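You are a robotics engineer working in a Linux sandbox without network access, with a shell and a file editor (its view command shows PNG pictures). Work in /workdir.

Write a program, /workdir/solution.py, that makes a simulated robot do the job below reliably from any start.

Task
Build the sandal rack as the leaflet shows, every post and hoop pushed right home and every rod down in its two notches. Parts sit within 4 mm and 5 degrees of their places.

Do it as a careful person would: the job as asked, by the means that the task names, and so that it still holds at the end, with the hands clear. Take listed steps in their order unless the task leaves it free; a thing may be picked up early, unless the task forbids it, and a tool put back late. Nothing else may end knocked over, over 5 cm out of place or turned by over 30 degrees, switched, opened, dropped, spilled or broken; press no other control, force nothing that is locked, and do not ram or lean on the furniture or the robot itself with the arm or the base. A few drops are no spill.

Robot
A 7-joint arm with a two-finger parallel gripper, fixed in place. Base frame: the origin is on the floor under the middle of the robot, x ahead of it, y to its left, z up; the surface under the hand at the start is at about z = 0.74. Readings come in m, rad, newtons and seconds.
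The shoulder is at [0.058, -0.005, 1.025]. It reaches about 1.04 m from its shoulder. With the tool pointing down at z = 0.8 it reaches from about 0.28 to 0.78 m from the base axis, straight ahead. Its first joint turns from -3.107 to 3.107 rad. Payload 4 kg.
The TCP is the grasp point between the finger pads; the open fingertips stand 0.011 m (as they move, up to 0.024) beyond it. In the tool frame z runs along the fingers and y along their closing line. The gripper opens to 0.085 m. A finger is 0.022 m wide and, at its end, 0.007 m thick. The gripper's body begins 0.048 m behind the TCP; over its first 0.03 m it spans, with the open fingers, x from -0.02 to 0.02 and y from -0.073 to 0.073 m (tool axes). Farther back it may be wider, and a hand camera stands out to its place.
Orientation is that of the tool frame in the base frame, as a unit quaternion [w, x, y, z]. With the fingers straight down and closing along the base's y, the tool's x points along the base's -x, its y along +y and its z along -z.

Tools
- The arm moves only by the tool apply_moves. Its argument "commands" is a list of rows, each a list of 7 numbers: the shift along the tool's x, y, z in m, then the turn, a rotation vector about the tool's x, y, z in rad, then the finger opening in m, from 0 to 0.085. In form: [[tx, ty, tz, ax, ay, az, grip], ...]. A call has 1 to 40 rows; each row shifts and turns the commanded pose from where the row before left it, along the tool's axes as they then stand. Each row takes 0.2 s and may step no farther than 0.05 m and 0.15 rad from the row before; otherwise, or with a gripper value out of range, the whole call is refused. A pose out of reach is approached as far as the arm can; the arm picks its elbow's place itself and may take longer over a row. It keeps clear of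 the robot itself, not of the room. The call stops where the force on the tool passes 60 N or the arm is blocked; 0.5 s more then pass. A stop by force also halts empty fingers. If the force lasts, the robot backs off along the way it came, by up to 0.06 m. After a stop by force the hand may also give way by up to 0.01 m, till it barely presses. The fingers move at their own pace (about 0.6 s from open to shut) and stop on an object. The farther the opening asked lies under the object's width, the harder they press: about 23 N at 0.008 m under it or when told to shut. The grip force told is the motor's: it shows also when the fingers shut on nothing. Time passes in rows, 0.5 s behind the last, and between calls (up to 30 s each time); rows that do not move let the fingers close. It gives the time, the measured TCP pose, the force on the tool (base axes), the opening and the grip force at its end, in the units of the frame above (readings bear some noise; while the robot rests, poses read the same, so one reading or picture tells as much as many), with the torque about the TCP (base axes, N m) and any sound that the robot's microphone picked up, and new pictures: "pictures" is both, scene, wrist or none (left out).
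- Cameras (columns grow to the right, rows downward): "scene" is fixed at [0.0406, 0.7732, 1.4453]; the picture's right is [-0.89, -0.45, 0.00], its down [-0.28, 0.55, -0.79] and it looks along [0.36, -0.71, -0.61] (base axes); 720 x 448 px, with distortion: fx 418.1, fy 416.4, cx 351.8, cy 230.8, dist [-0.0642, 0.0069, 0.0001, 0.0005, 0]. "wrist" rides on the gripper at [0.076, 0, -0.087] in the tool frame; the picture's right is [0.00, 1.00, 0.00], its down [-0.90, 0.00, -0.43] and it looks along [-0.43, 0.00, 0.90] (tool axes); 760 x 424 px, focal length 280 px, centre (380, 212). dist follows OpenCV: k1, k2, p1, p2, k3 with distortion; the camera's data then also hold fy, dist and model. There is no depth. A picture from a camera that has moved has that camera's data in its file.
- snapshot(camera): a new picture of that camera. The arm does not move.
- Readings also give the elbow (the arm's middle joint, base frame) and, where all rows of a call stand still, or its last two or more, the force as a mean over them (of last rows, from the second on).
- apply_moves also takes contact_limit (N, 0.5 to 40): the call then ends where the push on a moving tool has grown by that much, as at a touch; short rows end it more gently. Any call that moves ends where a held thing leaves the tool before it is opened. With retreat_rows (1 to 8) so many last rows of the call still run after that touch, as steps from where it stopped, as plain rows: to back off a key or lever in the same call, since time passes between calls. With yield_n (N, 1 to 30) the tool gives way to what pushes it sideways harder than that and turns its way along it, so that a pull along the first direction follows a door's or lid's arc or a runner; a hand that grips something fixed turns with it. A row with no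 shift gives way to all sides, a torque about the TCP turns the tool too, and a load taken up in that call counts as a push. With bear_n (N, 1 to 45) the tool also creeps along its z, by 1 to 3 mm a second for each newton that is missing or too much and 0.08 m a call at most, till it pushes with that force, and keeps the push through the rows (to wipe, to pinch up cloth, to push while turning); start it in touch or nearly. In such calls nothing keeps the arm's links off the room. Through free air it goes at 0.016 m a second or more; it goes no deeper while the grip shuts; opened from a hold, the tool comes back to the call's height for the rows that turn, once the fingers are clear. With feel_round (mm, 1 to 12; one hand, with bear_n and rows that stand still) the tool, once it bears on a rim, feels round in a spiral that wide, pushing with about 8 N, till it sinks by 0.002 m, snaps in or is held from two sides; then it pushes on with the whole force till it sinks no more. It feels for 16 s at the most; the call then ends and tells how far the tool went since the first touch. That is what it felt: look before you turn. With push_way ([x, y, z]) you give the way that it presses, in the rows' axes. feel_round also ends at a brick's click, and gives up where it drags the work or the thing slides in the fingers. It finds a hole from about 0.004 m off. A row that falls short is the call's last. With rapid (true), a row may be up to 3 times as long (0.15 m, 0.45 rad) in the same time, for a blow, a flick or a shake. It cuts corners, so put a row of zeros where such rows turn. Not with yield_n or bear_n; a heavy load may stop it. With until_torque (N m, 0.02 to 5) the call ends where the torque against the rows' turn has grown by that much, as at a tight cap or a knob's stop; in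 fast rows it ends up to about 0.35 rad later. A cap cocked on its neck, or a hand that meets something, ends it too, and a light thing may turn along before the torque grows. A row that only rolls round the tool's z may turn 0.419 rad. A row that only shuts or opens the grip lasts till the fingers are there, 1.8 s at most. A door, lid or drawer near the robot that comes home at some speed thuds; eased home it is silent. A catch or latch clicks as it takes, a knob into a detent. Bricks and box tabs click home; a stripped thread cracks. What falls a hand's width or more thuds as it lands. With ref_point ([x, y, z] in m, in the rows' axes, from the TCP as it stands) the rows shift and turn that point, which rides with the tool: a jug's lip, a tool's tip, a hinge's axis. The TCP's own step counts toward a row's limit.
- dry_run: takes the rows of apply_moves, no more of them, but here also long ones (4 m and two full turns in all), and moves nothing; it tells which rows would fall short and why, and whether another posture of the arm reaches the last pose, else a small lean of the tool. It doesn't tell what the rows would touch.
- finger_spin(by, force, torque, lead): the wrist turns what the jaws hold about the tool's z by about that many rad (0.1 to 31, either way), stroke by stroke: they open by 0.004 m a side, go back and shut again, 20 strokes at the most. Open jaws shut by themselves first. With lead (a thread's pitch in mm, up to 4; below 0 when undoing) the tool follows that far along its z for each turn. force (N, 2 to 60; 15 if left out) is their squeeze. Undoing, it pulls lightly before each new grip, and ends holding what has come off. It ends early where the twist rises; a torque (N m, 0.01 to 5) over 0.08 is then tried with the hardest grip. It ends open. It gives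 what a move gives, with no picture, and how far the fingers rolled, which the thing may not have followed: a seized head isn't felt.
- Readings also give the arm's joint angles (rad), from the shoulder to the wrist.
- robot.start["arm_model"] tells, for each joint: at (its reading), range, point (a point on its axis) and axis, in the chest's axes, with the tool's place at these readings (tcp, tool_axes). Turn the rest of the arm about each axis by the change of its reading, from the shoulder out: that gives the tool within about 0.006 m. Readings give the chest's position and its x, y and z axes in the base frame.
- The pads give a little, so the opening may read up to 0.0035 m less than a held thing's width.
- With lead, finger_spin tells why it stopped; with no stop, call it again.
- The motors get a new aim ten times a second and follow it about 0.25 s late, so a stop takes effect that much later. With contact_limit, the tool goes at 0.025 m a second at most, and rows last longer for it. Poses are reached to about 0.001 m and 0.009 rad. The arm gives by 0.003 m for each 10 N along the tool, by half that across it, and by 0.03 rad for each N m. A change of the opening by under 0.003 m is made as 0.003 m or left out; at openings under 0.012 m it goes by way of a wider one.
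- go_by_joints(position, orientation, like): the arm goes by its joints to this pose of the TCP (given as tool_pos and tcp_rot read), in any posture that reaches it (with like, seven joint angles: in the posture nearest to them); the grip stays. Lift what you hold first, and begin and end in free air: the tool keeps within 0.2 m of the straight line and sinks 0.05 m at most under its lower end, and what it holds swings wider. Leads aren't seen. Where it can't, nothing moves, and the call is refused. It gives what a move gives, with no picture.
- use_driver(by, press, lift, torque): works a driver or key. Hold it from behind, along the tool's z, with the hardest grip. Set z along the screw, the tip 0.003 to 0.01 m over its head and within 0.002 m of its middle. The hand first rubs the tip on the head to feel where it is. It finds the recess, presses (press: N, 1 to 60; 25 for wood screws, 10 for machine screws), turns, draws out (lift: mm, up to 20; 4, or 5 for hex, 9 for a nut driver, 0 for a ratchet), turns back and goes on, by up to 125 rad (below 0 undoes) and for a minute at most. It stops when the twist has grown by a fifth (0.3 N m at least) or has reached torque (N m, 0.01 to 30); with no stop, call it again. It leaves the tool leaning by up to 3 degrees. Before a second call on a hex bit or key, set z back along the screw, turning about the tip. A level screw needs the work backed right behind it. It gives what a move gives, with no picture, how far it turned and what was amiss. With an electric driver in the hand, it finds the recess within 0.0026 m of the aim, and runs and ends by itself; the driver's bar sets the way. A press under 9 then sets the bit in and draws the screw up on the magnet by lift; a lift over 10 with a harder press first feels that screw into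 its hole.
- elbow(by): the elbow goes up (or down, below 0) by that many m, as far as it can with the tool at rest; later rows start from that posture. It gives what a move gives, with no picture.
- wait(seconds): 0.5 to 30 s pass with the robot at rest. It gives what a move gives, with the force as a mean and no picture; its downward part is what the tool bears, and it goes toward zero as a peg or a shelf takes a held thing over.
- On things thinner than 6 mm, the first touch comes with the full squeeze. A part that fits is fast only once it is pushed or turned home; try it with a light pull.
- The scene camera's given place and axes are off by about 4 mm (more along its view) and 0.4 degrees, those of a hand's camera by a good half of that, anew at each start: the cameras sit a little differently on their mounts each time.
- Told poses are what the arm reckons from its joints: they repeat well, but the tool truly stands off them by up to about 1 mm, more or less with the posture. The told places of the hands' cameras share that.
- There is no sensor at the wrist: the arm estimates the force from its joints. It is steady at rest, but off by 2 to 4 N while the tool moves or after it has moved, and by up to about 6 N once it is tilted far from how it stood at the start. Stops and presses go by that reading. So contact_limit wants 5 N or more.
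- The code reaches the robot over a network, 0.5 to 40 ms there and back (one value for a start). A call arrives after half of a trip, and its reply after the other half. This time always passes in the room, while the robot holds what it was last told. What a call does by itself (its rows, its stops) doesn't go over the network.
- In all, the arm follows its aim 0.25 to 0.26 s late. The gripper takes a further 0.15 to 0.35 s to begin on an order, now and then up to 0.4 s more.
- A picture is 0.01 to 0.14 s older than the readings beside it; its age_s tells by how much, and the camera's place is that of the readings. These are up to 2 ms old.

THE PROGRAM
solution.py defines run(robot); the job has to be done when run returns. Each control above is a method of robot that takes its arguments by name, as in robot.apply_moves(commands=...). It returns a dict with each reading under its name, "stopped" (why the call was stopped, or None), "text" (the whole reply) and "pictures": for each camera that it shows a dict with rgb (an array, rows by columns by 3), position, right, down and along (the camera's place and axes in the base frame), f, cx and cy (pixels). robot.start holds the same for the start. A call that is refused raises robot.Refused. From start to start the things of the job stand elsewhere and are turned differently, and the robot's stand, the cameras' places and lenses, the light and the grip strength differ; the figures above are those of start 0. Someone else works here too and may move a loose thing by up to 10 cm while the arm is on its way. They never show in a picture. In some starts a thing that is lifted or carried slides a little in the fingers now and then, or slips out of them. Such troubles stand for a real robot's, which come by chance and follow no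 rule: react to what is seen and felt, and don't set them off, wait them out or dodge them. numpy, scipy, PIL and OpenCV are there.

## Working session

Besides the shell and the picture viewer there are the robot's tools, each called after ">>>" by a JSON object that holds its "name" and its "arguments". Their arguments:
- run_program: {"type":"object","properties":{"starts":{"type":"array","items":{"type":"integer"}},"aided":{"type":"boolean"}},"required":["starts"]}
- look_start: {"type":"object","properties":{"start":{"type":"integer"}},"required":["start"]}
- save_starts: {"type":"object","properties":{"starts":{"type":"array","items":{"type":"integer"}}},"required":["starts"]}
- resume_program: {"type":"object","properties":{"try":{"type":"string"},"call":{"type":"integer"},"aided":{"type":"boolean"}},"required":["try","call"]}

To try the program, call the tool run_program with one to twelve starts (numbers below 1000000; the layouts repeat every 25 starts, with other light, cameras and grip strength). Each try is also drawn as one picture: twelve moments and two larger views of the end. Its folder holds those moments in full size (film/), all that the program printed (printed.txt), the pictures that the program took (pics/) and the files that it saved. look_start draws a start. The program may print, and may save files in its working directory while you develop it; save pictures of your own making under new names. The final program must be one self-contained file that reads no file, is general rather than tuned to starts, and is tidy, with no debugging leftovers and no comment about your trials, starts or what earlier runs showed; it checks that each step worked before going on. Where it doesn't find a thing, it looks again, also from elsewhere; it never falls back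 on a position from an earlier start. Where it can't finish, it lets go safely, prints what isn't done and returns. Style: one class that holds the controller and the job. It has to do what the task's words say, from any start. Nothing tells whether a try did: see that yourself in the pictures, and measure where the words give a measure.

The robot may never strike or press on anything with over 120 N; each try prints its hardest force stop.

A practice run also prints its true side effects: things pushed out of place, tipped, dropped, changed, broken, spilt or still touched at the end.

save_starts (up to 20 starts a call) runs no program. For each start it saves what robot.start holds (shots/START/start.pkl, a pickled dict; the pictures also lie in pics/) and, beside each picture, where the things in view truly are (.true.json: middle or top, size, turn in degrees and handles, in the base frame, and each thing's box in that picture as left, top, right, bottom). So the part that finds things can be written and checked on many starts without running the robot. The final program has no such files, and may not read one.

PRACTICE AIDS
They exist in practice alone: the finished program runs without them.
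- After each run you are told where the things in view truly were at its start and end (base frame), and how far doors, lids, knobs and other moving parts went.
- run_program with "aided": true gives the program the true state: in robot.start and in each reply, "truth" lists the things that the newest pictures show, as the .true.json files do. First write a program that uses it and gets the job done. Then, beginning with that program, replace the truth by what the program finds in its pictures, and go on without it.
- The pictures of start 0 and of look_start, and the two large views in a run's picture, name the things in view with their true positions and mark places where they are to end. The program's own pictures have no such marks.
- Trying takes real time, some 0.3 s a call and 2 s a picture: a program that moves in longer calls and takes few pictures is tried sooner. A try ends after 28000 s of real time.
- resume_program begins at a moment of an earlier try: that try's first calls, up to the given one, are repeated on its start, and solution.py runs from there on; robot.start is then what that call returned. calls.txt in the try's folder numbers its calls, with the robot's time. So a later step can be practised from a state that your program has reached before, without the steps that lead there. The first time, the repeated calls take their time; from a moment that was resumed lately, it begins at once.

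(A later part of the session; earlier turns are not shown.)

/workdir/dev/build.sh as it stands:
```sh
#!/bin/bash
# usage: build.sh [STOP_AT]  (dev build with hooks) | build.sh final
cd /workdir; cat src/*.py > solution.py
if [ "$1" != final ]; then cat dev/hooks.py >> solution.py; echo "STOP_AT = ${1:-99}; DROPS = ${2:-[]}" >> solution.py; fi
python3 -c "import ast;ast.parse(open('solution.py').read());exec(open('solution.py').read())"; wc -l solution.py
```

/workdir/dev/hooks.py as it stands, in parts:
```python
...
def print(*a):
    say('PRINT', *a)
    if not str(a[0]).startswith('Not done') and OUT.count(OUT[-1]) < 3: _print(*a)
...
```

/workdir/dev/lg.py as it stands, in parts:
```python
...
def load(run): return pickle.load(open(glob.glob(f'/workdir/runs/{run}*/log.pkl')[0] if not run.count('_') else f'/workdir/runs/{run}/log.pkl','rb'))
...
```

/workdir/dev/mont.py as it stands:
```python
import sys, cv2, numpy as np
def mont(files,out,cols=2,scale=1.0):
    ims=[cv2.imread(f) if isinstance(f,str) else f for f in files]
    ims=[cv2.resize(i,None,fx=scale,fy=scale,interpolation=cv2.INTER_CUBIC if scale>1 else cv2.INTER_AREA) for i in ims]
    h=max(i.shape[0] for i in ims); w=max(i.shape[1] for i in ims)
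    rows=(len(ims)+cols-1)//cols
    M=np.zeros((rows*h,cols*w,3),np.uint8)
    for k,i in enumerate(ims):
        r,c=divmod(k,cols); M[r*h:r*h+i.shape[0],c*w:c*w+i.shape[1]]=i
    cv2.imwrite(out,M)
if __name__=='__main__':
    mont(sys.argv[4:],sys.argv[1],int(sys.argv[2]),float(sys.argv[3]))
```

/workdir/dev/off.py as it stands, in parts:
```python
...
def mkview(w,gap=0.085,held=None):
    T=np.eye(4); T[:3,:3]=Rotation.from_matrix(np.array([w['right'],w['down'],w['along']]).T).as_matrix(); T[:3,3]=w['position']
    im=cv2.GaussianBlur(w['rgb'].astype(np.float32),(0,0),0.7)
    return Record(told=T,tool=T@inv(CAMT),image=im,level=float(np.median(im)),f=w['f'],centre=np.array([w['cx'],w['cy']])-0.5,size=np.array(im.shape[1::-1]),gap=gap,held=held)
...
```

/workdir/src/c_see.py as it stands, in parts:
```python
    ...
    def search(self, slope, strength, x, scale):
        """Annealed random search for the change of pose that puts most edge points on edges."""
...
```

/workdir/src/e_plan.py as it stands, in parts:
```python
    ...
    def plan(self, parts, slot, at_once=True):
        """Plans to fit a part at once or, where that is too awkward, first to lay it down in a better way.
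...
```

View /workdir/runs/028_start5025/film.png

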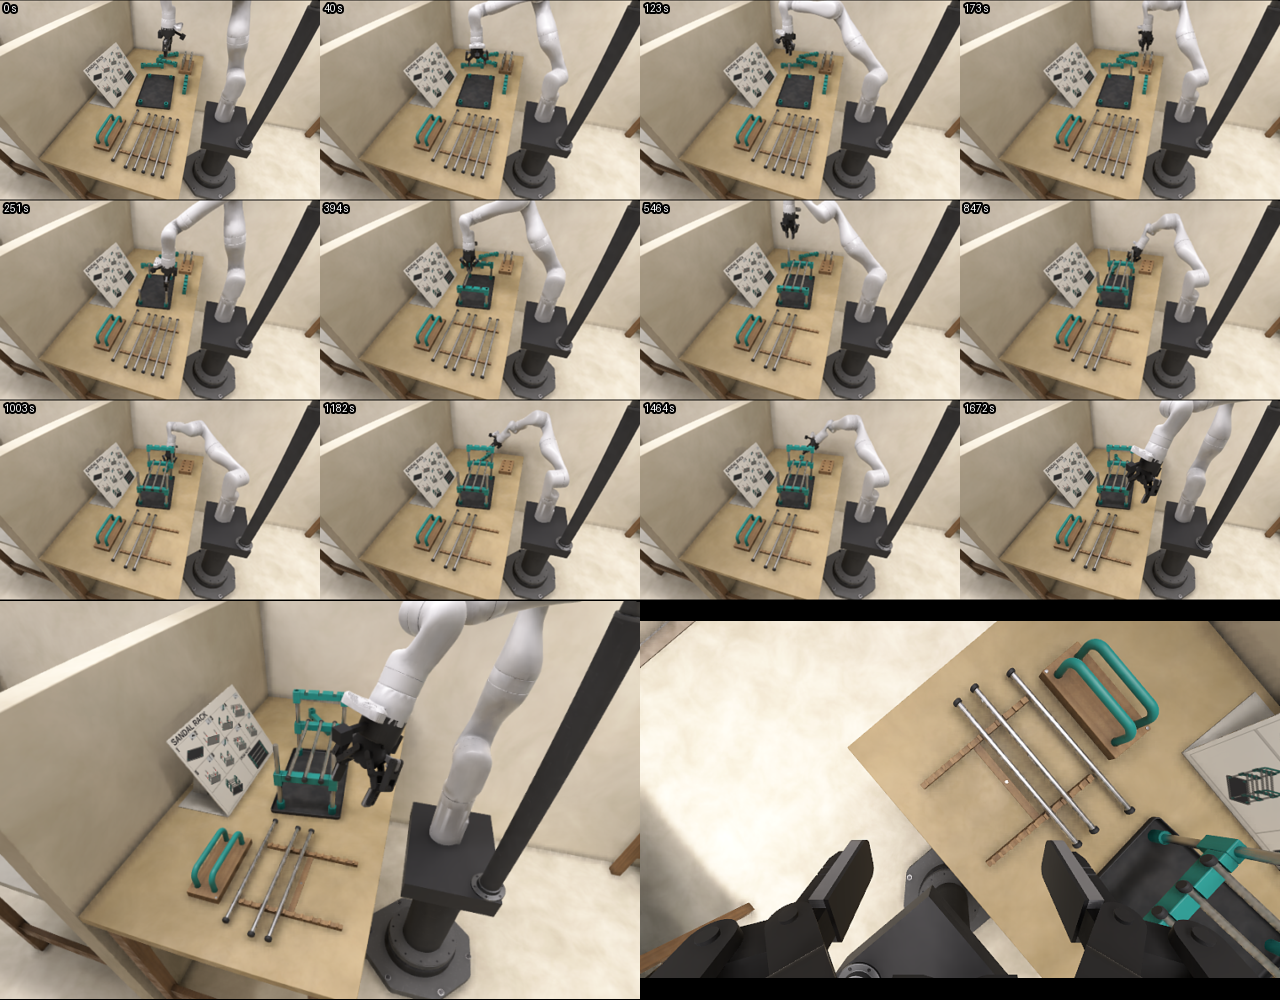

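```bash
cd /workdir/runs/028_start5025; ls; ls film; ls pics | wc -l; ls pics | head -4; cat printed.txt | head -20; tail -130 calls.txt | cut -c1-150 | awk 'NR%6==0'
```

```text
calls.txt
film
film.png
pics
printed.txt
solution.py
00_0s.png
01_40s.png
02_123s.png
03_173s.png
04_251s.png
05_394s.png
06_546s.png
07_847s.png
08_1003s.png
09_1182s.png
10_1464s.png
11_1672s.png
492
000_scene.json
000_scene.png
000_wrist.json
000_wrist.png
Setback: a rail slipped out of the fingers.
Setback: the base is not where it was.
Setback: the base is not where it was.
Setback: the base is not where it was.
Setback: the base is not where it was.
Setback: a rail slipped out of the fingers.
Setback: no rail lay where it could be taken.
Setback: no rail lay where it could be taken.
Not done: a rail of step 6.
Not done: a rod of step 7.
Not done: a rod of step 7.
Not done: a rod of step 7.
Not done: a hoop of step 8.
Not done: a hoop of step 8.
331 1157.8 s apply_moves
337 1190.2 s apply_moves
343 1211.1 s apply_moves
349 1231.6 s apply_moves
355 1256.4 s apply_moves
361 1279.3 s apply_moves
367 1299.3 s apply_moves
373 1332.7 s apply_moves
379 1353.4 s apply_moves
385 1372.8 s apply_moves
391 1396.8 s apply_moves
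397 1419.2 s apply_moves
403 1439.4 s elbow
409 1470.2 s apply_moves
415 1491.7 s apply_moves
421 1510.2 s apply_moves
427 1525.8 s apply_moves
433 1556.6 s apply_moves
439 1572.8 s apply_moves
445 1632.0 s apply_moves
451 1646.3 s apply_moves
```

```bash
cd /workdir/dev; ./build.sh; cat lg.py; cat ../runs/028_start5025/pics/$(ls ../runs/028_start5025/pics | grep json | sed -n 100p); ls ../runs/028_start5025/pics | tail -3
```

```text
1528 solution.py
"""usage: lg.py RUN item... ; item = vN (view) | fN (fit overlay, last view; fN.k = k-th view) | gN (grip overlay at view N). opts: s=scale c=cols crop=WxH"""
from off import *
def load(run): return pickle.load(open(glob.glob(f'/workdir/runs/{run}*/log.pkl')[0] if not run.count('_') else f'/workdir/runs/{run}/log.pkl','rb'))
def view(L,i,held=None):
    d=L['views'][i]; im=cv2.GaussianBlur(cv2.imdecode(d['jpg'],1).astype(np.float32),(0,0),0.7)
    if held is None and d['held']: held=Record(kind=d['held'][0],grip=d['held'][1])
    return Record(told=d['told'],tool=d['tool'],image=im,level=float(np.median(im)),f=d['f'],centre=d['centre'],size=np.array(im.shape[1::-1]),gap=d['gap'],held=held,id=i)
def state(L,n):
    F=L['fits'][n]; b=blank(); b.mount=F['mount']; b.table=F['table']; b.things=[Record(kind=k,pose=T) for k,T,own in F['things'] if not own]
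    part=Record(kind=F['kind'],pose=F['result'][0]); return b,part,[view(L,i) for i in F['views']],F
def gstate(L,n):
    E=[e for e in L['events'] if e['view']==n][0]; b=blank(); b.mount=E['mount']; b.things=[Record(kind=k,pose=T) for k,T in E['things']]
    b.held=Record(kind=E['kind'],grip=E['before']); b.view=view(L,n,b.held); b.tool=b.view.tool; return b,E
if __name__=='__main__':
    import os; os.system('rm -f /workdir/pics/a.png')
    L=load(sys.argv[1]); o=dict(a.split('=') for a in sys.argv[2:] if '=' in a); s=float(o.get('s',1)); crop=tuple(map(int,o['crop'].split('x'))) if 'crop' in o else None; ims=[]
    for a in sys.argv[2:]:
        if '=' in a: continue
        if '_' in a: L=load(a); continue
        if a[0]=='v': im=cv2.resize(cv2.imdecode(L['views'][int(a[1:])]['jpg'],1)[:,:,::-1].copy(),None,fx=s,fy=s)
        if a[0]=='f':
            n,k=(a[1:]+'.-1').split('.')[:2]; b,p,V,F=state(L,int(n)); im=draw(b,[(p,p.pose)]+[(Record(kind=kk),p.pose@T) for kk,T in F['riders']],V[int(k)],s,crop=crop)
        if a[0]=='g': b,E=gstate(L,int(a[1:])); im=draw(b,[(b.held,E['after'])],b.view,s,held=True,crop=crop)
        im=im.copy(); cv2.putText(im,a,(5,20),0,0.7,(255,0,255),2); ims.append(im)
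    mont(ims,'/workdir/pics/a.png',int(o.get('c',2)))
{"position": [0.6581, 0.0264, 1.1284], "right": [0.1146, -0.9934, -0.0035], "down": [-0.9006, -0.1054, 0.4217], "along": [-0.4193, -0.0452, -0.9068], "f": 280.3, "cx": 380.0, "cy": 212.0, "age_s": 0.123}513_wrist.png
514_wrist.json
514_wrist.png
```

>>> {"name": "run_program", "arguments": {"starts": [5025], "aided": true}}

```text
start 5025: the program ran to its end; ended at 1182 s after 338 calls; force stops 0; side effects: none; picture: runs/029_start5025/film.png
truly, at the start (base frame, m): rack base middle [0.52, -0.15, 0.755], turned -83.0 degrees; short post middle [0.333, -0.445, 0.806], turned -90.0 degrees; short post middle [0.333, -0.495, 0.806], turned -90.0 degrees; short post middle [0.333, -0.545, 0.806], turned -90.0 degrees; short post middle [0.333, -0.595, 0.806], turned -90.0 degrees; side rail middle [0.33, -0.255, 0.762], turned 4.0 degrees; side rail middle [0.647, -0.448, 0.762], turned 104.0 degrees; shelf rod middle [0.318, 0.29, 0.758], turned -90.0 degrees; shelf rod middle [0.363, 0.29, 0.758], turned -90.0 degrees; shelf rod middle [0.408, 0.29, 0.758], turned -90.0 degrees; short post middle [0.387, -0.445, 0.806], turned -90.0 degrees; short post middle [0.387, -0.495, 0.806], turned -90.0 degrees; short post middle [0.387, -0.545, 0.806], turned -90.0 degrees; short post middle [0.387, -0.595, 0.806], turned -90.0 degrees; side rail middle [0.542, -0.538, 0.762], turned -101.0 degrees; side rail middle [0.553, -0.669, 0.762], turned 127.0 degrees
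truly, at the end (base frame, m): rack base middle [0.52, -0.151, 0.755], turned -83.0 degrees; short post middle [0.624, -0.299, 0.805], turned -94.0 degrees; short post middle [0.416, -0.002, 0.805], turned -15.0 degrees; short post middle [0.624, -0.299, 0.929], turned -83.0 degrees; short post middle [0.585, 0.018, 0.929], turned -66.0 degrees; side rail middle [0.54, -0.31, 0.867], turned 97.0 degrees; side rail middle [0.54, -0.309, 0.991], turned 97.0 degrees; shelf rod middle [0.318, 0.29, 0.758], turned -90.0 degrees; shelf rod middle [0.363, 0.29, 0.758], turned -90.0 degrees; shelf rod middle [0.47, -0.157, 0.884], turned 97.0 degrees; short post middle [0.585, 0.018, 0.805], turned -38.0 degrees; short post middle [0.455, -0.32, 0.929], turned -38.0 degrees; short post middle [0.416, -0.002, 0.929], turned -15.0 degrees; side rail middle [0.5, 0.008, 0.867], turned -83.0 degrees; side rail middle [0.584, -0.62, 0.753], turned 135.0 degrees; shelf rod middle [0.519, -0.151, 0.884], turned 97.0 degrees
Setback: a rail slipped out of the fingers.
Setback: a rail slipped out of the fingers.
Setback: no rail lay where it could be taken.
Setback: no rail lay where it could be taken.
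filled 14 calls 338 views 189 real 1106 cpu 322 po0.4/0.1 po0.3/-0.6 po0.1/-0.2 po0.4/0.1 ra0.3/0.1 ra0.3/0.3 ro0.8/-0.1 ro1.7/0.4 ro1.5/0.3 po0.7/1.3 po0.4/-0.4 po0.4/-0.0 po0.2/-0.6 ra0.2/-0.1
```

```bash
cd /workdir/runs/029_start5025; awk '/^SLOT 14/{f=1} f' trace.txt | grep -v "fit .* \(post\|rod\|hoop\)" | cut -c1-190 | head -120
```

```text
SLOT 14 rail call 263 view 133 t 857.8
    plan [ 553.3 -670.4  762.7] g 3 RELAY  0.026000000000000002 cost 9.0 tilt 31 [0.1 0.6 1.5]
    probe 265 10 left [ 0.5 -0.9  0.1] z 843.9 F [-1.2, -0.5, 1.3]  gap 0.054
    fit 177 rail [133] [0.1, 0.2, 0.1, 0.3, -0.8, 0.3] 0.95 350
    fit 178 rail [119, 133, 133] [0.2, 0.2, 0.2, -1.0, -3.2, 1.1] 0.94 1415
    probe 266 8 left [-0.6 -0.3  0.2] z 783.9 F [-1.6, 1.5, -2.5]  gap 0.054
    fit 179 rail [134] [-0.1, 0.5, -0.0, -0.1, 0.4, -0.7] 0.74 223
    probe 268 30 left [ 1. -0.  0.] z 823.8 F [-1.8, -0.5, -2.8]  gap 0.0355
    fit 180 rail [135] [0.0, 0.1, -0.0, -2.1, 0.0, 0.0] 0.75 220
    SOUND 269 ['heard: thud, thud']
    STOP 269 stopped in row 18: the held thing left the tool; the commanded pose is now the measured one [-0.9  0.6  0.3  1.  -0.5  1.2 -0.8] [0.4854, -0.5414, 1.0962] [-1.9, -0.2, 0.9] 0.0
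PRINT Setback: a rail slipped out of the fingers.
    fit 181 base [141, 142, 143] [0.3, -0.2, 0.0, 0.0, 0.0, -1.2] 0.78 2449
    fit 184 rail [141, 142, 143] [0.2, 0.2, 0.2, 4.7, -0.6, -2.5] 0.78 408
  look_at [ 485.4 -541.4 1096.2] 1.12
  find rail 1 [[584, -621, 754, 0.83, 1172.0]] views 136
SLOT 14 rail call 281 view 148 t 931.5
    noplan [[584.0, -621.0, 754.0]]
PRINT Setback: no rail lay where it could be taken.
  unfold [-0.798, 0.806, 0.52, 0.412, -0.396, 1.965, -2.093] [-0.862, 0.087, 0.058, 1.388, -0.009, 1.667, 0.016]
    fit 191 base [153, 154, 155] [0.0, 0.4, 0.0, 0.0, 0.0, -0.2] 0.78 2200
    fit 194 rail [153, 154, 155] [0.3, -0.2, 0.4, 3.9, -2.1, 0.7] 0.86 707
    fit 195 rail [153, 154, 155] [0.3, 0.2, -0.2, 1.7, -0.2, -0.0] 0.85 436
SLOT 14 rail call 291 view 156 t 989.4
    noplan [[585.0, -621.0, 755.0]]
PRINT Setback: no rail lay where it could be taken.
  unfold [0.103, -0.131, -0.869, 1.868, -0.195, 0.932, 0.209] [1.025, 0.096, -0.105, 1.367, 0.01, 1.684, -0.007]
    probe 303 10 left [ 0.6  0.2 -0.5] z 1093.0 F [-1.6, 0.7, -1.2]  gap 0.0848
    fit 202 base [161, 163, 164] [0.1, -0.2, 0.0, 0.0, 0.0, 0.9] 0.75 2017
    fit 205 rail [161, 163, 164] [0.2, 0.1, 0.5, 2.0, -4.4, 0.5] 0.87 738
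    fit 206 rail [161, 163, 164] [0.4, -0.2, -0.0, -3.8, -3.4, -1.0] 0.78 359
SLOT 14 rail call 304 view 165 t 1035.5
    noplan [[585.0, -621.0, 755.0]]
PRINT Setback: no rail lay where it could be taken.
  unfold [-0.613, 0.192, 0.581, 1.604, -0.175, 0.946, 0.161] [-1.005, 0.089, 0.084, 1.375, -0.005, 1.679, 0.009]
    fit 213 base [170, 171, 172] [-0.3, -0.1, 0.0, 0.0, 0.0, -1.0] 0.73 1970
    fit 216 rail [170, 171, 172] [-0.5, 0.0, -0.6, -5.4, 3.2, 0.9] 0.87 730
    fit 217 rail [170, 171, 172] [0.2, -0.0, -0.2, -0.6, 1.0, -3.9] 0.72 305
SLOT 14 rail call 315 view 173 t 1079.5
    noplan [[584.0, -621.0, 755.0]]
PRINT Setback: no rail lay where it could be taken.
  unfold [0.051, -0.091, -0.77, 1.855, -0.133, 0.915, 0.141] [0.859, 0.091, -0.063, 1.374, 0.002, 1.679, 0.002]
    fit 224 base [178, 179, 180] [0.1, 0.1, 0.0, 0.0, 0.0, 0.1] 0.79 2304
    fit 227 rail [178, 179, 180] [0.3, -1.1, -0.0, -0.1, 0.4, -1.9] 0.85 668
    fit 228 rail [178, 179, 180] [-0.0, 0.2, -0.4, 4.0, 0.9, 1.0] 0.8 410
SLOT 14 rail call 326 view 181 t 1122.8
    noplan [[585.0, -622.0, 754.0]]
PRINT Setback: no rail lay where it could be taken.
  unfold [-0.199, 0.138, 0.824, 1.693, -0.175, 0.916, 0.162] [-0.894, 0.091, 0.017, 1.374, -0.002, 1.681, 0.002]
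    fit 235 base [186, 187, 188] [-0.1, -0.2, 0.0, 0.0, 0.0, -0.2] 0.79 2487
    fit 238 rail [186, 187, 188] [-0.5, 0.8, 0.1, 0.9, -0.7, 0.2] 0.81 579
    fit 239 rail [186, 187, 188] [0.2, 0.3, -0.1, 3.8, 0.2, -2.2] 0.78 412
SLOT 14 rail call 337 view 189 t 1165.4
    noplan [[584.0, -621.0, 755.0]]
PRINT Setback: no rail lay where it could be taken.
PRINT Not done: a rail of step 6.
PRINT Not done: a rod of step 7.
PRINT Not done: a rod of step 7.
PRINT Not done: a rod of step 7.
PRINT Not done: a hoop of step 8.
PRINT Not done: a hoop of step 8.
PRINT filled 14 calls 338 views 189 real 1106 cpu 322 po0.4/0.1 po0.3/-0.6 po0.1/-0.2 po0.4/0.1 ra0.3/0.1 ra0.3/0.3 ro0.8/-0.1 ro1.7/0.4 ro1.5/0.3 po0.7/1.3 po0.4/-0.4 po0.4/-0.0 po0.2/-0.6 
```

```bash
cd /workdir/runs; python3 - <<'E'
import glob,re,collections
S=collections.Counter(); N=collections.Counter()
for f in sorted(glob.glob('02[0-9]_*/trace.txt')):
    kind=None; key=None; plan=''
    for l in open(f):
        if l.startswith('SLOT'): kind=l.split()[2]; slot=l.split()[1]; key=None; drop=False; stop=''
        if l.startswith('    plan'): plan=l.strip()
        m=re.match(r'    probe (\d+) 30 .* gap (\S+)',l)
        if m:
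            g=float(m[2]); key=(kind,'edge' if kind=='rail' and g>.03 else 'flat'); N[key]+=1; c0=int(m[1])
        if 'DROP' in l: drop=True
        if 'STOP' in l and 'left the tool' in l: stop=l
        if 'slipped out' in l and key and not drop:
            S[key]+=1
            m=re.search(r'STOP (\d+) stopped in row (\d+).*\] (\[.*?\]) \[',stop)
            print(f[:14],slot,key,g,m and (int(m[1])-c0,m[2],m[3]),plan[5:28])
print({k:(S[k],N[k]) for k in N})
E
awk '/^SLOT 13/{f=1} /^SLOT 14/{f=0} f' 029_start5025/trace.txt | grep -v "fit .* \(post\|rod\|hoop\)" | cut -c1-190 | head -70
```

```text
022_start20/tr 15 ('rod', 'flat') 0.0115 (1, '5', '[0.4031, 0.3891, 0.9408]') [407.1 390.2 756.6] g 0
022_start8/tra 12 ('post', 'flat') 0.0156 (1, '11', '[0.4657, -0.5259, 1.0686]') [ 485.3 -582.6  748.6] 
022_start8/tra 12 ('post', 'flat') 0.0161 (3, '6', '[0.2817, -0.2763, 1.0352]') [ 476.3 -533.4  749.9] 
022_start9/tra 2 ('post', 'flat') 0.016 (1, '20', '[0.5598, -0.0881, 1.0159]') [ 336.4 -495.8  805.4] 
022_start9/tra 2 ('post', 'flat') 0.0157 (1, '22', '[0.4751, -0.175, 0.9884]') [563.4 -72.6 751.5] g 4
023_start12/tr 19 ('hoop', 'flat') 0.016 (1, '7', '[0.5113, -0.3645, 1.0113]') [ 574.1 -427.   748.6] 
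023_start12/tr 19 ('hoop', 'flat') 0.016 (1, '6', '[0.5721, -0.3992, 0.9659]') [ 576.9 -398.   748.2] 
023_start16/tr 4 ('rail', 'flat') 0.026 (3, '4', '[0.3238, -0.0436, 0.9477]') [ 480.4 -278.4  762.8] 
023_start18/tr 5 ('rail', 'flat') 0.026 (1, '13', '[0.4928, -0.1885, 0.9728]') [ 720.9 -285.   762.5] 
023_start18/tr 17 ('rod', 'flat') 0.0117 (1, '4', '[0.5171, 0.0801, 1.0827]') [ 521.5   35.9 1008.4] 
023_start18/tr 15 ('rod', 'flat') 0.0117 (1, '8', '[0.3172, 0.4381, 1.051]') [317.5 438.5 757. ] g 0
023_start18/tr 15 ('rod', 'flat') 0.0117 (1, '6', '[0.3159, 0.4386, 0.9739]') [316.9 437.2 757.1] g 0
023_start18/tr 15 ('rod', 'flat') 0.0117 (1, '5', '[0.3181, 0.4371, 0.9334]') [317.4 436.8 757.4] g 0
023_start18/tr 17 ('rod', 'flat') 0.0117 (2, '6', '[0.3195, 0.4378, 0.9805]') [ 520.4   43.4 1010.7] 
023_start8/tra 7 ('rod', 'flat') 0.0117 (1, '6', '[0.3273, 0.3444, 0.963]') [313.7 339.5 756.8] g 0
024_start104/t 3 ('post', 'flat') 0.0161 (1, '26', '[0.4748, 0.1284, 1.015]') [ 386.3 -393.4  806.2] 
024_start104/t 3 ('post', 'flat') 0.0161 (1, '23', '[0.4863, -0.1437, 0.9907]') [423.   83.1 751.1] g 4
024_start104/t 5 ('rail', 'flat') 0.026 (2, '2', '[0.4518, 0.0334, 0.9506]') [ 553.  -414.6  762.5] 
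025_start112/t 0 ('post', 'flat') 0.0161 (1, '15', '[0.562, -0.099, 1.0163]') [ 387.  -394.1  806.6] 
025_start112/t 4 ('rail', 'flat') 0.026 (1, '23', '[0.5631, -0.081, 0.9603]') [ 601.2 -432.   762.3] 
025_start112/t 17 ('rod', 'flat') 0.0115 (1, '4', '[0.5697, 0.2014, 0.9198]') [580.4 336.3 750.1] g 7
025_start112/t 17 ('rod', 'flat') 0.0115 (3, '4', '[0.4077, 0.2066, 0.8374]') [580.8 333.3 750. ] g 7
025_start113/t 3 ('post', 'flat') 0.016 (1, '20', '[0.5018, -0.0854, 1.0161]') [ 332.9 -445.2  805.9] 
025_start24/tr 13 ('rail', 'flat') 0.026 (1, '4', '[0.5033, -0.5244, 0.9255]') [ 507.4 -528.   762.4] 
025_start24/tr 13 ('rail', 'flat') 0.026 (1, '5', '[0.506, -0.5244, 0.9452]') [ 508.2 -529.3  762.4] 
029_start5025/ 13 ('rail', 'flat') 0.026 (1, '4', '[0.6372, -0.4511, 0.9186]') [ 646.7 -448.7  762.8] 
029_start5025/ 14 ('rail', 'edge') 0.0355 (1, '18', '[0.4854, -0.5414, 1.0962]') [ 553.3 -670.4  762.7] 
{('hoop', 'flat'): (2, 117), ('post', 'flat'): (8, 335), ('rail', 'flat'): (7, 151), ('rod', 'flat'): (9, 356), ('rail', 'edge'): (1, 19)}
SLOT 13 rail call 226 view 108 t 698.8
    plan [ 646.7 -448.7  762.8] g 0.4   0.026000000000000002 cost 2.1 tilt 24 [ 0.5  0.9 -1.3]
    probe 228 10 left [-0.1 -0.2 -0.1] z 853.8 F [0.1, -0.4, 1.2]  gap 0.0464
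    fit 147 rail [108] [-0.2, -0.1, -0.0, -0.3, 0.4, 0.6] 0.98 419
    fit 148 rail [8, 108, 108] [-0.2, -0.1, -0.1, -3.1, 0.7, 0.3] 0.94 1867
    probe 229 8 left [ 0.3 -0.4  0.3] z 784.1 F [0.7, 0.9, 1.8]  gap 0.0464
    fit 149 rail [109] [-0.2, -0.3, -0.0, 0.2, 0.2, -0.1] 0.88 281
    probe 231 30 left [-0.3 -0.6 -0.5] z 823.8 F [1.5, 0.5, -2.4]  gap 0.026
    fit 150 rail [110] [0.0, 0.3, -0.0, -3.8, -0.0, -0.0] 0.77 178
    STOP 232 stopped in row 4: the held thing left the tool; the commanded pose is now the measured one [-0.8  1.  -0.   0.8 -0.4  1.2  1.2] [0.6372, -0.4511, 0.9186] [-0.3, 0.7, -0.5] 0.0
PRINT Setback: a rail slipped out of the fingers.
    fit 151 base [117, 118, 119] [-0.2, -0.1, 0.0, 0.0, 0.0, -0.1] 0.78 1716
    fit 154 rail [117, 118, 119] [0.1, -0.3, -0.1, -2.0, -0.3, 0.4] 0.94 734
    fit 155 rail [117, 118, 119] [0.1, 0.0, -0.0, -2.5, 0.0, -2.9] 0.83 635
    fit 156 rail [117, 118, 119] [0.0, -0.3, -0.3, -1.6, 1.6, 0.7] 0.71 272
  look_at [ 637.4 -451.3  918.8] 1.1
  find rail 1 [[647, -452, 763, 0.95, 2114.0]] views 112
SLOT 13 rail call 244 view 124 t 770.9
    plan [ 647.  -451.6  763. ] g 0.2   0.026000000000000002 cost 1.4 tilt 12 [ 0.2  1.1 -1. ]
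    probe 246 10 left [ 0.6 -0.4  1. ] z 854.4 F [0.9, -0.4, -0.4]  gap 0.046
    fit 167 rail [124] [-0.3, -0.4, 0.0, 0.1, -0.3, -1.0] 0.95 389
    fit 168 rail [123, 124, 124] [-0.2, -0.1, -0.2, 2.8, 2.2, -0.9] 0.95 2906
    probe 247 8 left [0.3 0.  0.5] z 783.8 F [-0.5, -0.4, -0.1]  gap 0.046
    fit 169 rail [125] [0.2, 0.0, 0.0, 0.2, 0.4, -1.4] 0.87 263
    probe 249 30 left [-0.4  0.  -0.8] z 822.9 F [-0.7, -0.6, -2.5]  gap 0.026
    fit 170 rail [126] [0.0, 0.2, -0.0, 6.7, 0.0, 0.0] 0.81 197
    fit 171 base [127, 128] [-0.1, 0.3, 0.0, 0.0, 0.0, -0.2] 0.77 746
    probe 253 6 left [ 0.2 -0.2 -0.6] z 1043.8 F [0.7, 0.0, -0.1]  gap 0.026
    fit 172 base [127, 128, 129] [0.0, 0.0, 0.0, 0.0, 0.0, -0.0] 0.77 1020
    probe 254 6 left [0.2 0.  0.6] z 1036.1 F [0.4, 0.4, -0.6]  gap 0.026
    settle 5 [[-0.0, 1.0, -0.3], [0.0, 0.5, 0.4]]
    probe 259 5 left [ 0.3 -0.3 -0.4] z 1024.1 F [-1.5, 0.1, 0.8]  gap 0.026
    probe 260 12 left [ 0.6 -0.9  7.3] z 1011.8 F [-1.0, 0.1, 9.4]  gap 0.026
  peck [-0. -0. -0.] [-0.8 -0.6] True
    probe 262 20 left [-0.9  0.8 -7.1] z 1065.1 F [1.0, -0.1, -1.9]  gap 0.046
    fit 173 base [131, 132] [0.0, -0.2, 0.0, 0.0, 0.0, 1.7] 0.8 728
    fit 174 rail [131, 132] [0.1, 0.0, -0.2, 8.3, -0.5, -2.7] 0.94 675
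    fit 175 rail [131, 132] [0.1, -0.1, -10.1, 7.8, -1.3, -3.4] 0.93 663
    fit 176 rail [131, 132] [5.1, -1.0, -3.4, 2.8, 2.5, -1.1] 0.26 -404
  inspect [ 0.2 -0.1]
    TRUE rack base [0.52, -0.151, 0.755] -83.0 0 [0.74, 0.771]
    TRUE side rail [0.54, -0.309, 0.991] 97.0 0 [0.969, 1.013]
```

```bash
cd /workdir/runs; for f in 0{19,2?}_*/trace.txt; do n=$(grep -c "lay where it could" $f); [ $n -gt 0 ] && echo "$f $n $(grep noplan $f | tail -1 | cut -c1-120) $(tail -1 $f | cut -c7-16)"; done; echo; cd ../dev; cat > t49.py <<'E'
"""views of an unaided try"""
from off import *
def shots(run):
    for f in sorted(glob.glob(f'/workdir/runs/{run}/pics/*_wrist.json')):
        w=json.load(open(f)); w['file']=f[:-4]+'png'; w['n']=int(f.split('/')[-1][:3]); yield w
def vw(w,gap=.085): w=dict(w); w['rgb']=cv2.imread(w['file'])[:,:,::-1]; v=mkview(w,gap); v.id=w['n']; return v
if __name__=='__main__':
    W=list(shots(sys.argv[1]))
    if len(sys.argv)==3: print(*[f"{w['n']}:{np.array(w['position'])}" for w in W if w['n']>int(sys.argv[2])][:70])
    else:
        ims=[]
        for n in sys.argv[3:]:
            im=cv2.resize(cv2.imread([w for w in W if w['n']==int(n)][0]['file']),None,fx=float(sys.argv[2]),fy=float(sys.argv[2])); cv2.putText(im,n,(5,20),0,0.7,(255,0,255),2); ims.append(im)
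        mont(ims,'/workdir/pics/a.png',2 if float(sys.argv[2])>.7 else 3)
E
python3 t49.py 028_start5025 292
```

```text
026_start101/trace.txt 4     noplan [[284.0, -395.0, 806.0], [338.0, -395.0, 806.0], [339.0, -545.0, 806.0], [284.0, -495.0, 806.0], [284.0, -445 filled 0 c
026_start106/trace.txt 4     noplan [[387.0, -394.0, 806.0], [388.0, -444.0, 806.0], [388.0, -495.0, 807.0], [333.0, -395.0, 807.0], [334.0, -495 filled 0 c
026_start113/trace.txt 4     noplan [[333.0, -395.0, 806.0], [387.0, -395.0, 806.0], [332.0, -546.0, 805.0], [387.0, -445.0, 806.0], [387.0, -496 filled 0 c
029_start5025/trace.txt 6     noplan [[584.0, -621.0, 755.0]] filled 14 

293:[ 0.61 -0.36  1.16] 294:[ 0.55 -0.44  1.16] 295:[ 0.46 -0.39  1.19] 298:[ 0.42 -0.66  0.92] 299:[ 0.44 -0.69  0.86] 301:[ 0.44 -0.69  0.9 ] 303:[ 0.5  -0.61  0.93] 310:[ 0.46 -0.63  0.94] 311:[ 0.47 -0.38  1.18] 312:[ 0.54 -0.45  1.15] 313:[ 0.46 -0.52  1.15] 314:[ 0.38 -0.46  1.18] 316:[ 0.53 -0.56  0.94] 317:[ 0.53 -0.56  0.87] 320:[ 0.53 -0.56  0.91] 321:[ 0.62 -0.37  1.16] 322:[ 0.6  -0.23  1.16] 324:[ 0.61 -0.3   1.13] 327:[ 0.61 -0.3   1.1 ] 329:[ 0.61 -0.3   1.15] 330:[ 0.55 -0.38  1.2 ] 333:[ 0.63 -0.38  0.91] 334:[ 0.63 -0.38  0.84] 336:[ 0.63 -0.38  0.88] 338:[ 0.5  -0.58  0.91] 346:[ 0.5  -0.58  0.93] 347:[ 0.48 -0.37  1.2 ] 348:[ 0.54 -0.45  1.17] 349:[ 0.46 -0.52  1.17] 350:[ 0.39 -0.45  1.2 ] 352:[ 0.47 -0.53  0.96] 356:[ 0.47 -0.53  0.89] 359:[ 0.47 -0.53  0.93] 362:[ 0.42 -0.13  1.1 ] 364:[ 0.56 -0.12  1.1 ] 365:[ 0.25 -0.49  1.32] 366:[ 0.48 -0.59  1.32] 367:[ 0.62 -0.38  1.31] 368:[ 0.42 -0.27  1.31] 369:[ 0.53 -0.07  1.31] 370:[0.7  0.16 1.31] 371:[0.48 0.16 1.31] 372:[0.34 0.32 1.31] 376:[ 0.54 -0.65  0.96] 381:[ 0.54 -0.65  0.95] 382:[ 0.46 -0.39  1.2 ] 383:[ 0.52 -0.47  1.17] 384:[ 0.44 -0.54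  1.17] 385:[ 0.37 -0.47  1.2 ] 387:[ 0.54 -0.65  0.96] 390:[ 0.54 -0.65  0.89] 392:[ 0.54 -0.65  0.93] 395:[ 0.42 -0.13  1.1 ] 397:[ 0.56 -0.12  1.1 ] 401:[ 0.37 -0.42  1.31] 402:[ 0.62 -0.45  1.32] 403:[ 0.71 -0.22  1.31] 404:[ 0.48 -0.17  1.31] 405:[0.54 0.06 1.31] 406:[0.64 0.33 1.31] 407:[0.43 0.26 1.31] 408:[0.25 0.38 1.31] 412:[ 0.49 -0.58  0.95] 417:[ 0.49 -0.58  0.95] 418:[ 0.46 -0.39  1.2 ] 419:[ 0.52 -0.47  1.17] 420:[ 0.44 -0.54  1.17] 422:[ 0.44 -0.54  1.17] 423:[ 0.37 -0.47  1.2 ] 426:[ 0.49 -0.58  0.96]
```

```bash
cd /workdir/dev; python3 t49.py 028_start5025 0.6 316 320 321 322 324 327 329 330 333 356 359 362 364 395 397
```

```text
(no output)
```

View /workdir/pics/a.png

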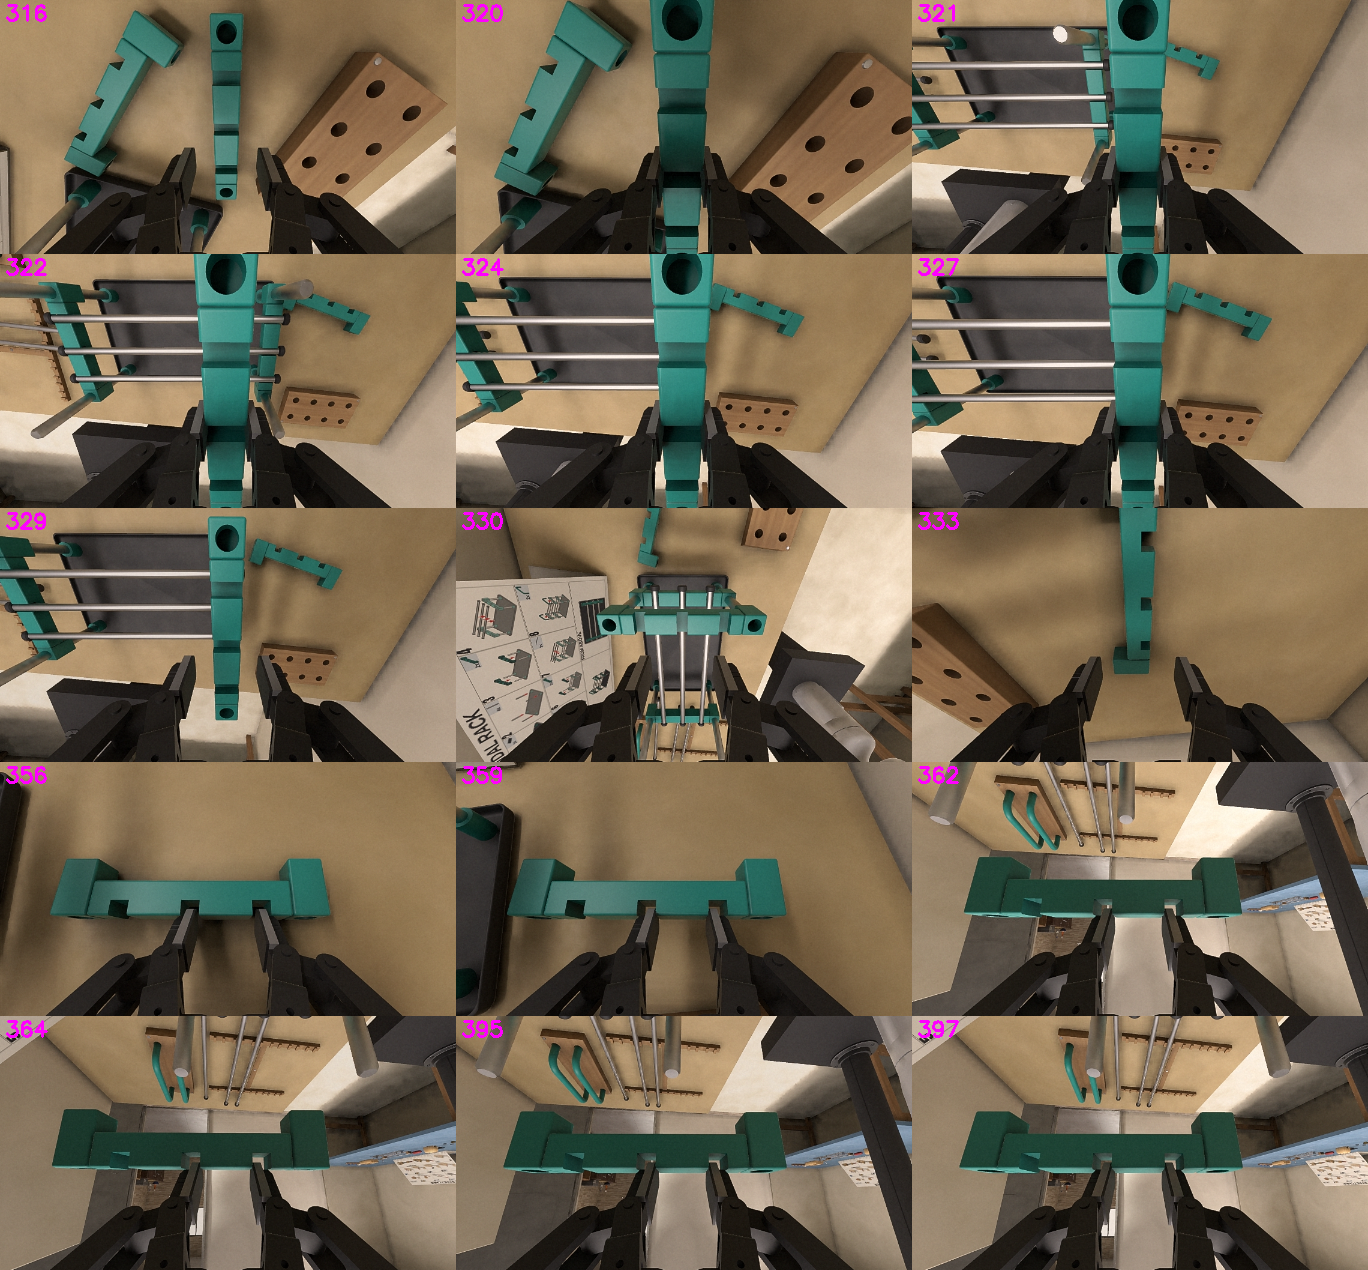

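```bash
cd /workdir/runs; for f in 0{18,19,2?}_*/trace.txt; do awk -v f=$f '/^SLOT/{on=0} /^    plan .* 0\.037/{on=1; print f": "$0} on&&/peck|inspect|Setback|DROP|rim |grip v|laid|fit .* base/{print "   "$0}' $f; done | cut -c1-170 | head -90
```

```text
022_start24/trace.txt:     plan [ 487.9 -554.6  753.7] g 12.8  0.037 cost 17.8 tilt 41 [ 0.8  1.1 -1.9]
   PRINT Setback: a rail slipped out of the fingers.
       fit 267 base [223, 224, 225] [0.0, -0.1, 0.0, 0.0, 0.0, 1.3] 0.73 1940
022_start24/trace.txt:     plan [ 491.5 -552.   754. ] g 12.8  0.037 cost 18.0 tilt 43 [ 0.8  1.2 -1.9]
   PRINT Setback: a rail sat askew in the fingers.
       fit 281 base [239, 240, 241] [0.0, 0.1, 0.0, 0.0, 0.0, -0.4] 0.77 2090
022_start24/trace.txt:     plan [ 492.3 -551.1  753.7] g 12.8  0.037 cost 19.0 tilt 43 [ 0.8  1.1 -1.9]
       fit 296 base [245] [-0.1, -1.1, 0.0, 0.0, 0.0, 0.0] 0.78 217
       fit 297 base [245, 246] [0.3, 1.5, 0.0, 0.0, 0.0, -1.0] 0.79 573
     peck [-0. -0. -0.] [18.6 18. ] False
     rim [-0.6, 0.0, -0.6, 0.0, -0.0, 0.0]
       fit 298 base [249] [-0.0, -0.1, 0.0, 0.0, 0.0, 0.4] 0.77 328
     peck [0. 0. 0.] [18.  16.1] False
       fit 299 base [252] [-0.1, 0.1, 0.0, 0.0, 0.0, 0.2] 0.76 313
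     peck [-2. -0. -0.] [17.8 14.7] False
       grip v 255 [-2.5, 0.7, 3.9, -8.5, -12.9, -0.1] feet [[-2.7, 0.8, 4.9], [-2.7, 0.8, 3.4]]
       fit 300 base [255] [0.3, 0.1, 0.0, 0.0, 0.0, 0.6] 0.77 324
       grip v 257 [1.3, -0.0, -2.3, 0.0, 26.5, -0.0] feet [[1.7, 0.0, -2.8], [1.7, 0.0, -2.8]]
     peck [2. 0. 0.] [20.5 21.8] False
       grip v 258 [0.1, 0.0, -0.2, 0.0, 5.4, 0.0] feet [[0.2, 0.0, -0.3], [0.2, 0.0, -0.3]]
       fit 301 base [258] [-0.2, -0.1, 0.0, 0.0, 0.0, -0.2] 0.73 300
       grip v 259 [-0.1, 0.0, 0.1, -0.0, -2.0, 0.0] feet [[-0.1, 0.0, 0.1], [-0.1, 0.0, 0.1]]
     peck [-0. -2. -0.] [-2.5  1.5] True
       fit 302 base [262, 263] [-0.1, -1.1, 0.0, 0.0, 0.0, -0.9] 0.72 477
     inspect [0.5 0.1]
022_start5/trace.txt:     plan [ 385.8 -250.4  760.3] g 12.8  0.037 cost 19.3 tilt 42 [-0.2  1.7 -0.2]
   PRINT Setback: a rail is not where it was.
       fit 226 base [191, 192, 193] [-0.1, -0.0, 0.0, 0.0, 0.0, 0.0] 0.69 1039
022_start5/trace.txt:     plan [ 524.8 -380.5  753.7] g 12.8 RELAY 0.037 cost 22.1 tilt 42 [-0.7  1.4  2.3]
     laid [ 458.8 -220.3  762.9] [-0.0, -0.0, 1.0] [([0.459, -0.22, 0.762], 0)]
023_start8/trace.txt:     plan [ 464.3 -550.2  753.9] g 12.8  0.037 cost 19.9 tilt 42 [ 1.6  0.5 -2.3]
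   PRINT Setback: a rail slipped out of the fingers.
       fit 322 base [263, 264, 265] [0.1, 0.4, 0.0, 0.0, 0.0, -0.7] 0.71 1662
023_start8/trace.txt:     plan [ 472.3 -554.5  754.7] g 12.8  0.037 cost 20.1 tilt 45 [ 1.5  0.6 -2.3]
       grip v 272 [-2.2, 0.0, 2.3, -0.0, -22.6, 0.0] feet [[-2.5, 0.0, 2.7], [-2.5, 0.0, 2.7]]
       fit 336 base [273, 274] [-0.6, -1.7, 0.0, 0.0, 0.0, 0.9] 0.78 433
       fit 337 base [273, 274, 275] [0.6, 0.4, 0.0, 0.0, 0.0, -2.4] 0.76 736
     peck [-0. -0. -0.] [0.8 0.8] True
       fit 338 base [278, 279] [-0.6, -0.2, 0.0, 0.0, 0.0, 2.6] 0.73 490
     inspect [1.4 0.7]
```

```bash
cd /workdir/runs; for f in 022_start24 023_start8; do grep -A13 "^    plan .* 0\.037" $f/trace.txt | cut -c1-175 | grep -v "fit .*\(base\|hoop\|rod\|post\)"; done; cd ../dev;  python3 t49.py 028_start5025 424
```

```text
    plan [ 487.9 -554.6  753.7] g 12.8  0.037 cost 17.8 tilt 41 [ 0.8  1.1 -1.9]
    probe 396 10 left [ 0.3  0.5 -0.7] z 840.3 F [-1.9, -1.8, 1.5]  gap 0.0425
    fit 264 rail [213] [-0.5, -0.1, -0.1, -0.8, -0.2, 0.1] 0.7 105
    fit 265 rail [202, 213, 213] [-0.3, -0.1, 0.3, 1.3, 3.5, 0.3] 0.81 1321
    probe 397 6 left [-0.4 -0.9  0.4] z 801.8 F [-1.6, -2.1, 1.7]  gap 0.0425
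    settle 2 [[0.6, -0.3, 0.5]]
    probe 399 8 left [-0.3  1.1 -0.2] z 771.1 F [0.0, -2.1, 0.8]  gap 0.0425
    fit 266 rail [214] [0.1, 0.1, -0.1, -1.2, -0.6, -0.1] 0.59 74
    STOP 401 stopped in row 7: the held thing left the tool; the commanded pose is now the measured one [-1.4  1.2 -0.3  0.9 -0.5  1.1  1.7] [0.4566, -0.587, 0.8006] [-0.9, -1
PRINT Setback: a rail slipped out of the fingers.
    probe 410 10 left [ 0.4 -0.2 -0. ] z 1093.1 F [-2.4, -2.3, 0.4]  gap 0.0853
--
    plan [ 491.5 -552.   754. ] g 12.8  0.037 cost 18.0 tilt 43 [ 0.8  1.2 -1.9]
    probe 418 10 left [0.8 0.5 0.5] z 840.4 F [-0.5, -1.9, 2.0]  gap 0.0425
    fit 277 rail [230] [-0.5, -0.0, -0.2, -2.1, -0.4, 0.1] 0.75 126
    fit 278 rail [229, 230, 230] [-0.3, -0.1, 0.0, 0.5, 0.1, 0.4] 0.82 1313
    probe 419 6 left [-0.5  0.2  0.8] z 800.8 F [0.0, -0.8, 2.2]  gap 0.0425
    settle 1 [[-0.4, 0.1, 0.9]]
    probe 420 8 left [0.1 0.6 0.4] z 770.4 F [-1.8, -1.3, 1.8]  gap 0.0425
    fit 279 rail [231] [0.4, 0.1, -0.0, -0.1, 0.3, 0.3] 0.69 145
    probe 422 30 left [1.2 0.5 0.8] z 810.8 F [-0.2, -1.4, 1.1]  gap 0.0369
    fit 280 rail [232] [0.0, -0.8, -0.1, 4.2, -0.0, -0.0] 0.33 -113
    probe 423 8 left [-0.7 -0.  -0.5] z 770.3 F [-0.4, -1.0, 1.1]  gap 0.0369
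PRINT Setback: a rail sat askew in the fingers.
  unfold [-1.4, 1.19, -0.36, 0.859, -0.473, 1.122, 1.724] [-1.044, 0.093, -0.091, 1.34, 0.007, 1.703, -0.007]
--
    plan [ 492.3 -551.1  753.7] g 12.8  0.037 cost 19.0 tilt 43 [ 0.8  1.1 -1.9]
    probe 438 10 left [-0.9  0.9 -0.3] z 839.6 F [-1.0, -0.7, 0.9]  gap 0.0425
    fit 292 rail [242] [-0.8, 0.8, 0.1, -2.2, -0.5, 0.2] 0.71 107
    fit 293 rail [241, 242, 242] [-0.6, 0.1, 0.6, 5.8, 6.0, 1.7] 0.84 1039
    probe 439 6 left [ 0.6 -0.1 -0.4] z 800.1 F [-0.8, -1.5, 2.5]  gap 0.0425
    settle 3 [[-0.2, -0.1, -0.4]]
    probe 442 8 left [-0.5  0.2  0.6] z 771.1 F [0.5, -2.3, 2.8]  gap 0.0425
    fit 294 rail [243] [0.1, -0.3, -0.1, -0.8, 0.2, 1.2] 0.67 130
    probe 444 30 left [ 0.8 -0.2  0.3] z 811.7 F [-0.6, -1.0, 0.2]  gap 0.0369
    fit 295 rail [244] [0.0, -0.7, -0.2, 8.5, -0.0, -0.0] 0.39 -74
    probe 446 10 left [-0.4 -0.5  0.7] z 1095.0 F [-0.5, 0.1, 2.6]  gap 0.0369
    probe 448 6 left [ 0.4 -0.1 -0.2] z 1061.1 F [-0.4, 0.5, 2.3]  gap 0.0369
    plan [ 464.3 -550.2  753.9] g 12.8  0.037 cost 19.9 tilt 42 [ 1.6  0.5 -2.3]
    probe 469 10 left [ 0.1 -0.  -0.5] z 840.3 F [-0.9, -2.0, -0.6]  gap 0.042
    fit 319 rail [255] [0.1, 1.2, -0.0, 0.1, -0.0, 0.1] 0.72 112
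    fit 320 rail [235, 255, 255] [-0.0, 0.5, -0.2, 4.2, -4.8, 0.4] 0.75 667
    probe 470 6 left [0.1 0.3 0.5] z 800.8 F [1.3, -2.4, -0.7]  gap 0.042
    settle 1 [[0.1, 0.3, 0.4]]
    probe 471 8 left [ 0.4 -0.4  0.1] z 770.5 F [-0.8, -1.1, -1.2]  gap 0.042
    fit 321 rail [256] [1.0, 1.3, 0.8, -10.4, 4.1, 1.6] 0.72 161
    STOP 473 stopped in row 9: the held thing left the tool; the commanded pose is now the measured one [-1.5  0.9 -0.5  1.6 -0.9  0.2  1.8] [0.4207, -0.558, 0.8088] [-0.4, -2
PRINT Setback: a rail slipped out of the fingers.
    fit 325 rail [263, 264, 265] [-0.1, 0.0, 0.7, -2.5, -1.1, 7.2] 0.69 230
--
    plan [ 472.3 -554.5  754.7] g 12.8  0.037 cost 20.1 tilt 45 [ 1.5  0.6 -2.3]
    probe 491 10 left [-0.5 -0.6 -0.4] z 839.4 F [0.7, -1.4, -0.7]  gap 0.042
    fit 332 rail [270] [-0.6, 1.4, -0.2, -1.5, 0.6, 0.1] 0.72 112
    fit 333 rail [269, 270, 270] [-0.0, 0.2, -0.0, -0.4, -0.4, -0.1] 0.78 1158
    probe 492 6 left [-0.1  0.4  0.7] z 800.5 F [0.2, -3.6, -0.3]  gap 0.042
    settle 1 [[-0.1, 0.4, 0.7]]
    probe 493 8 left [-0.  -0.5 -0.4] z 769.4 F [-1.1, -1.9, -0.5]  gap 0.042
    fit 334 rail [271] [0.3, 1.0, -0.2, -4.4, 1.8, 1.8] 0.66 120
    probe 495 30 left [ 0.  -0.1  0.4] z 810.1 F [0.2, -1.9, -0.2]  gap 0.0367
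    grip v 272 [-2.2, 0.0, 2.3, -0.0, -22.6, 0.0] feet [[-2.5, 0.0, 2.7], [-2.5, 0.0, 2.7]]
    fit 335 rail [272] [0.0, 0.1, -0.2, 8.4, -0.0, -0.0] 0.85 241
    probe 498 10 left [-0.2 -0.4  0.2] z 1094.8 F [0.4, -1.4, 1.0]  gap 0.0367
    probe 500 10 left [ 0.6 -0.5  1.2] z 1095.8 F [0.9, -2.4, 0.5]  gap 0.0367
426:[ 0.49 -0.58  0.96] 428:[ 0.49 -0.58  0.89] 430:[ 0.49 -0.58  0.93] 433:[ 0.42 -0.13  1.1 ] 435:[ 0.56 -0.12  1.1 ] 439:[ 0.32 -0.48  1.31] 440:[ 0.55 -0.53  1.31] 441:[ 0.69 -0.32  1.31] 442:[ 0.47 -0.24  1.31] 443:[ 0.56 -0.01  1.31] 444:[0.7  0.25 1.32] 445:[0.48 0.22 1.31] 447:[0.31 0.37 1.31] 449:[ 0.57 -0.59  0.96] 456:[ 0.57 -0.59  0.95] 457:[ 0.49 -0.36  1.2 ] 458:[ 0.55 -0.44  1.17] 459:[ 0.48 -0.51  1.17] 461:[ 0.48 -0.51  1.17] 462:[ 0.4  -0.44  1.2 ] 464:[ 0.57 -0.59  0.96] 467:[ 0.57 -0.59  0.89] 469:[ 0.57 -0.59  0.93] 472:[ 0.42 -0.14  1.1 ] 474:[ 0.56 -0.12  1.1 ] 478:[ 0.29 -0.48  1.31] 479:[ 0.52 -0.56  1.31] 480:[ 0.66 -0.35  1.31] 481:[ 0.45 -0.26  1.31] 482:[ 0.54 -0.04  1.31] 483:[0.7  0.21 1.31] 484:[0.48 0.19 1.31] 485:[0.33 0.35 1.31] 487:[ 0.53 -0.59  1.05] 492:[ 0.38 -0.41  1.2 ] 493:[ 0.63 -0.44  1.21] 494:[ 0.71 -0.2   1.2 ] 495:[ 0.48 -0.16  1.2 ] 496:[0.53 0.07 1.2 ] 497:[0.63 0.34 1.2 ] 498:[0.42 0.27 1.21] 499:[0.23 0.38 1.2 ] 500:[ 0.46 -0.39  1.21] 501:[ 0.51 -0.48  1.18] 502:[ 0.43 -0.54  1.18] 503:[ 0.36 -0.47  1.21] 507:[ 0.26 -0.49  1.21] 508:[ 0.49 -0.58  1.21] 509:[ 0.63 -0.38  1.21] 510:[ 0.43 -0.27  1.2 ] 511:[ 0.53 -0.06  1.2 ] 512:[0.7  0.17 1.2 ] 513:[0.48 0.16 1.21] 514:[0.33 0.32 1.21]
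```

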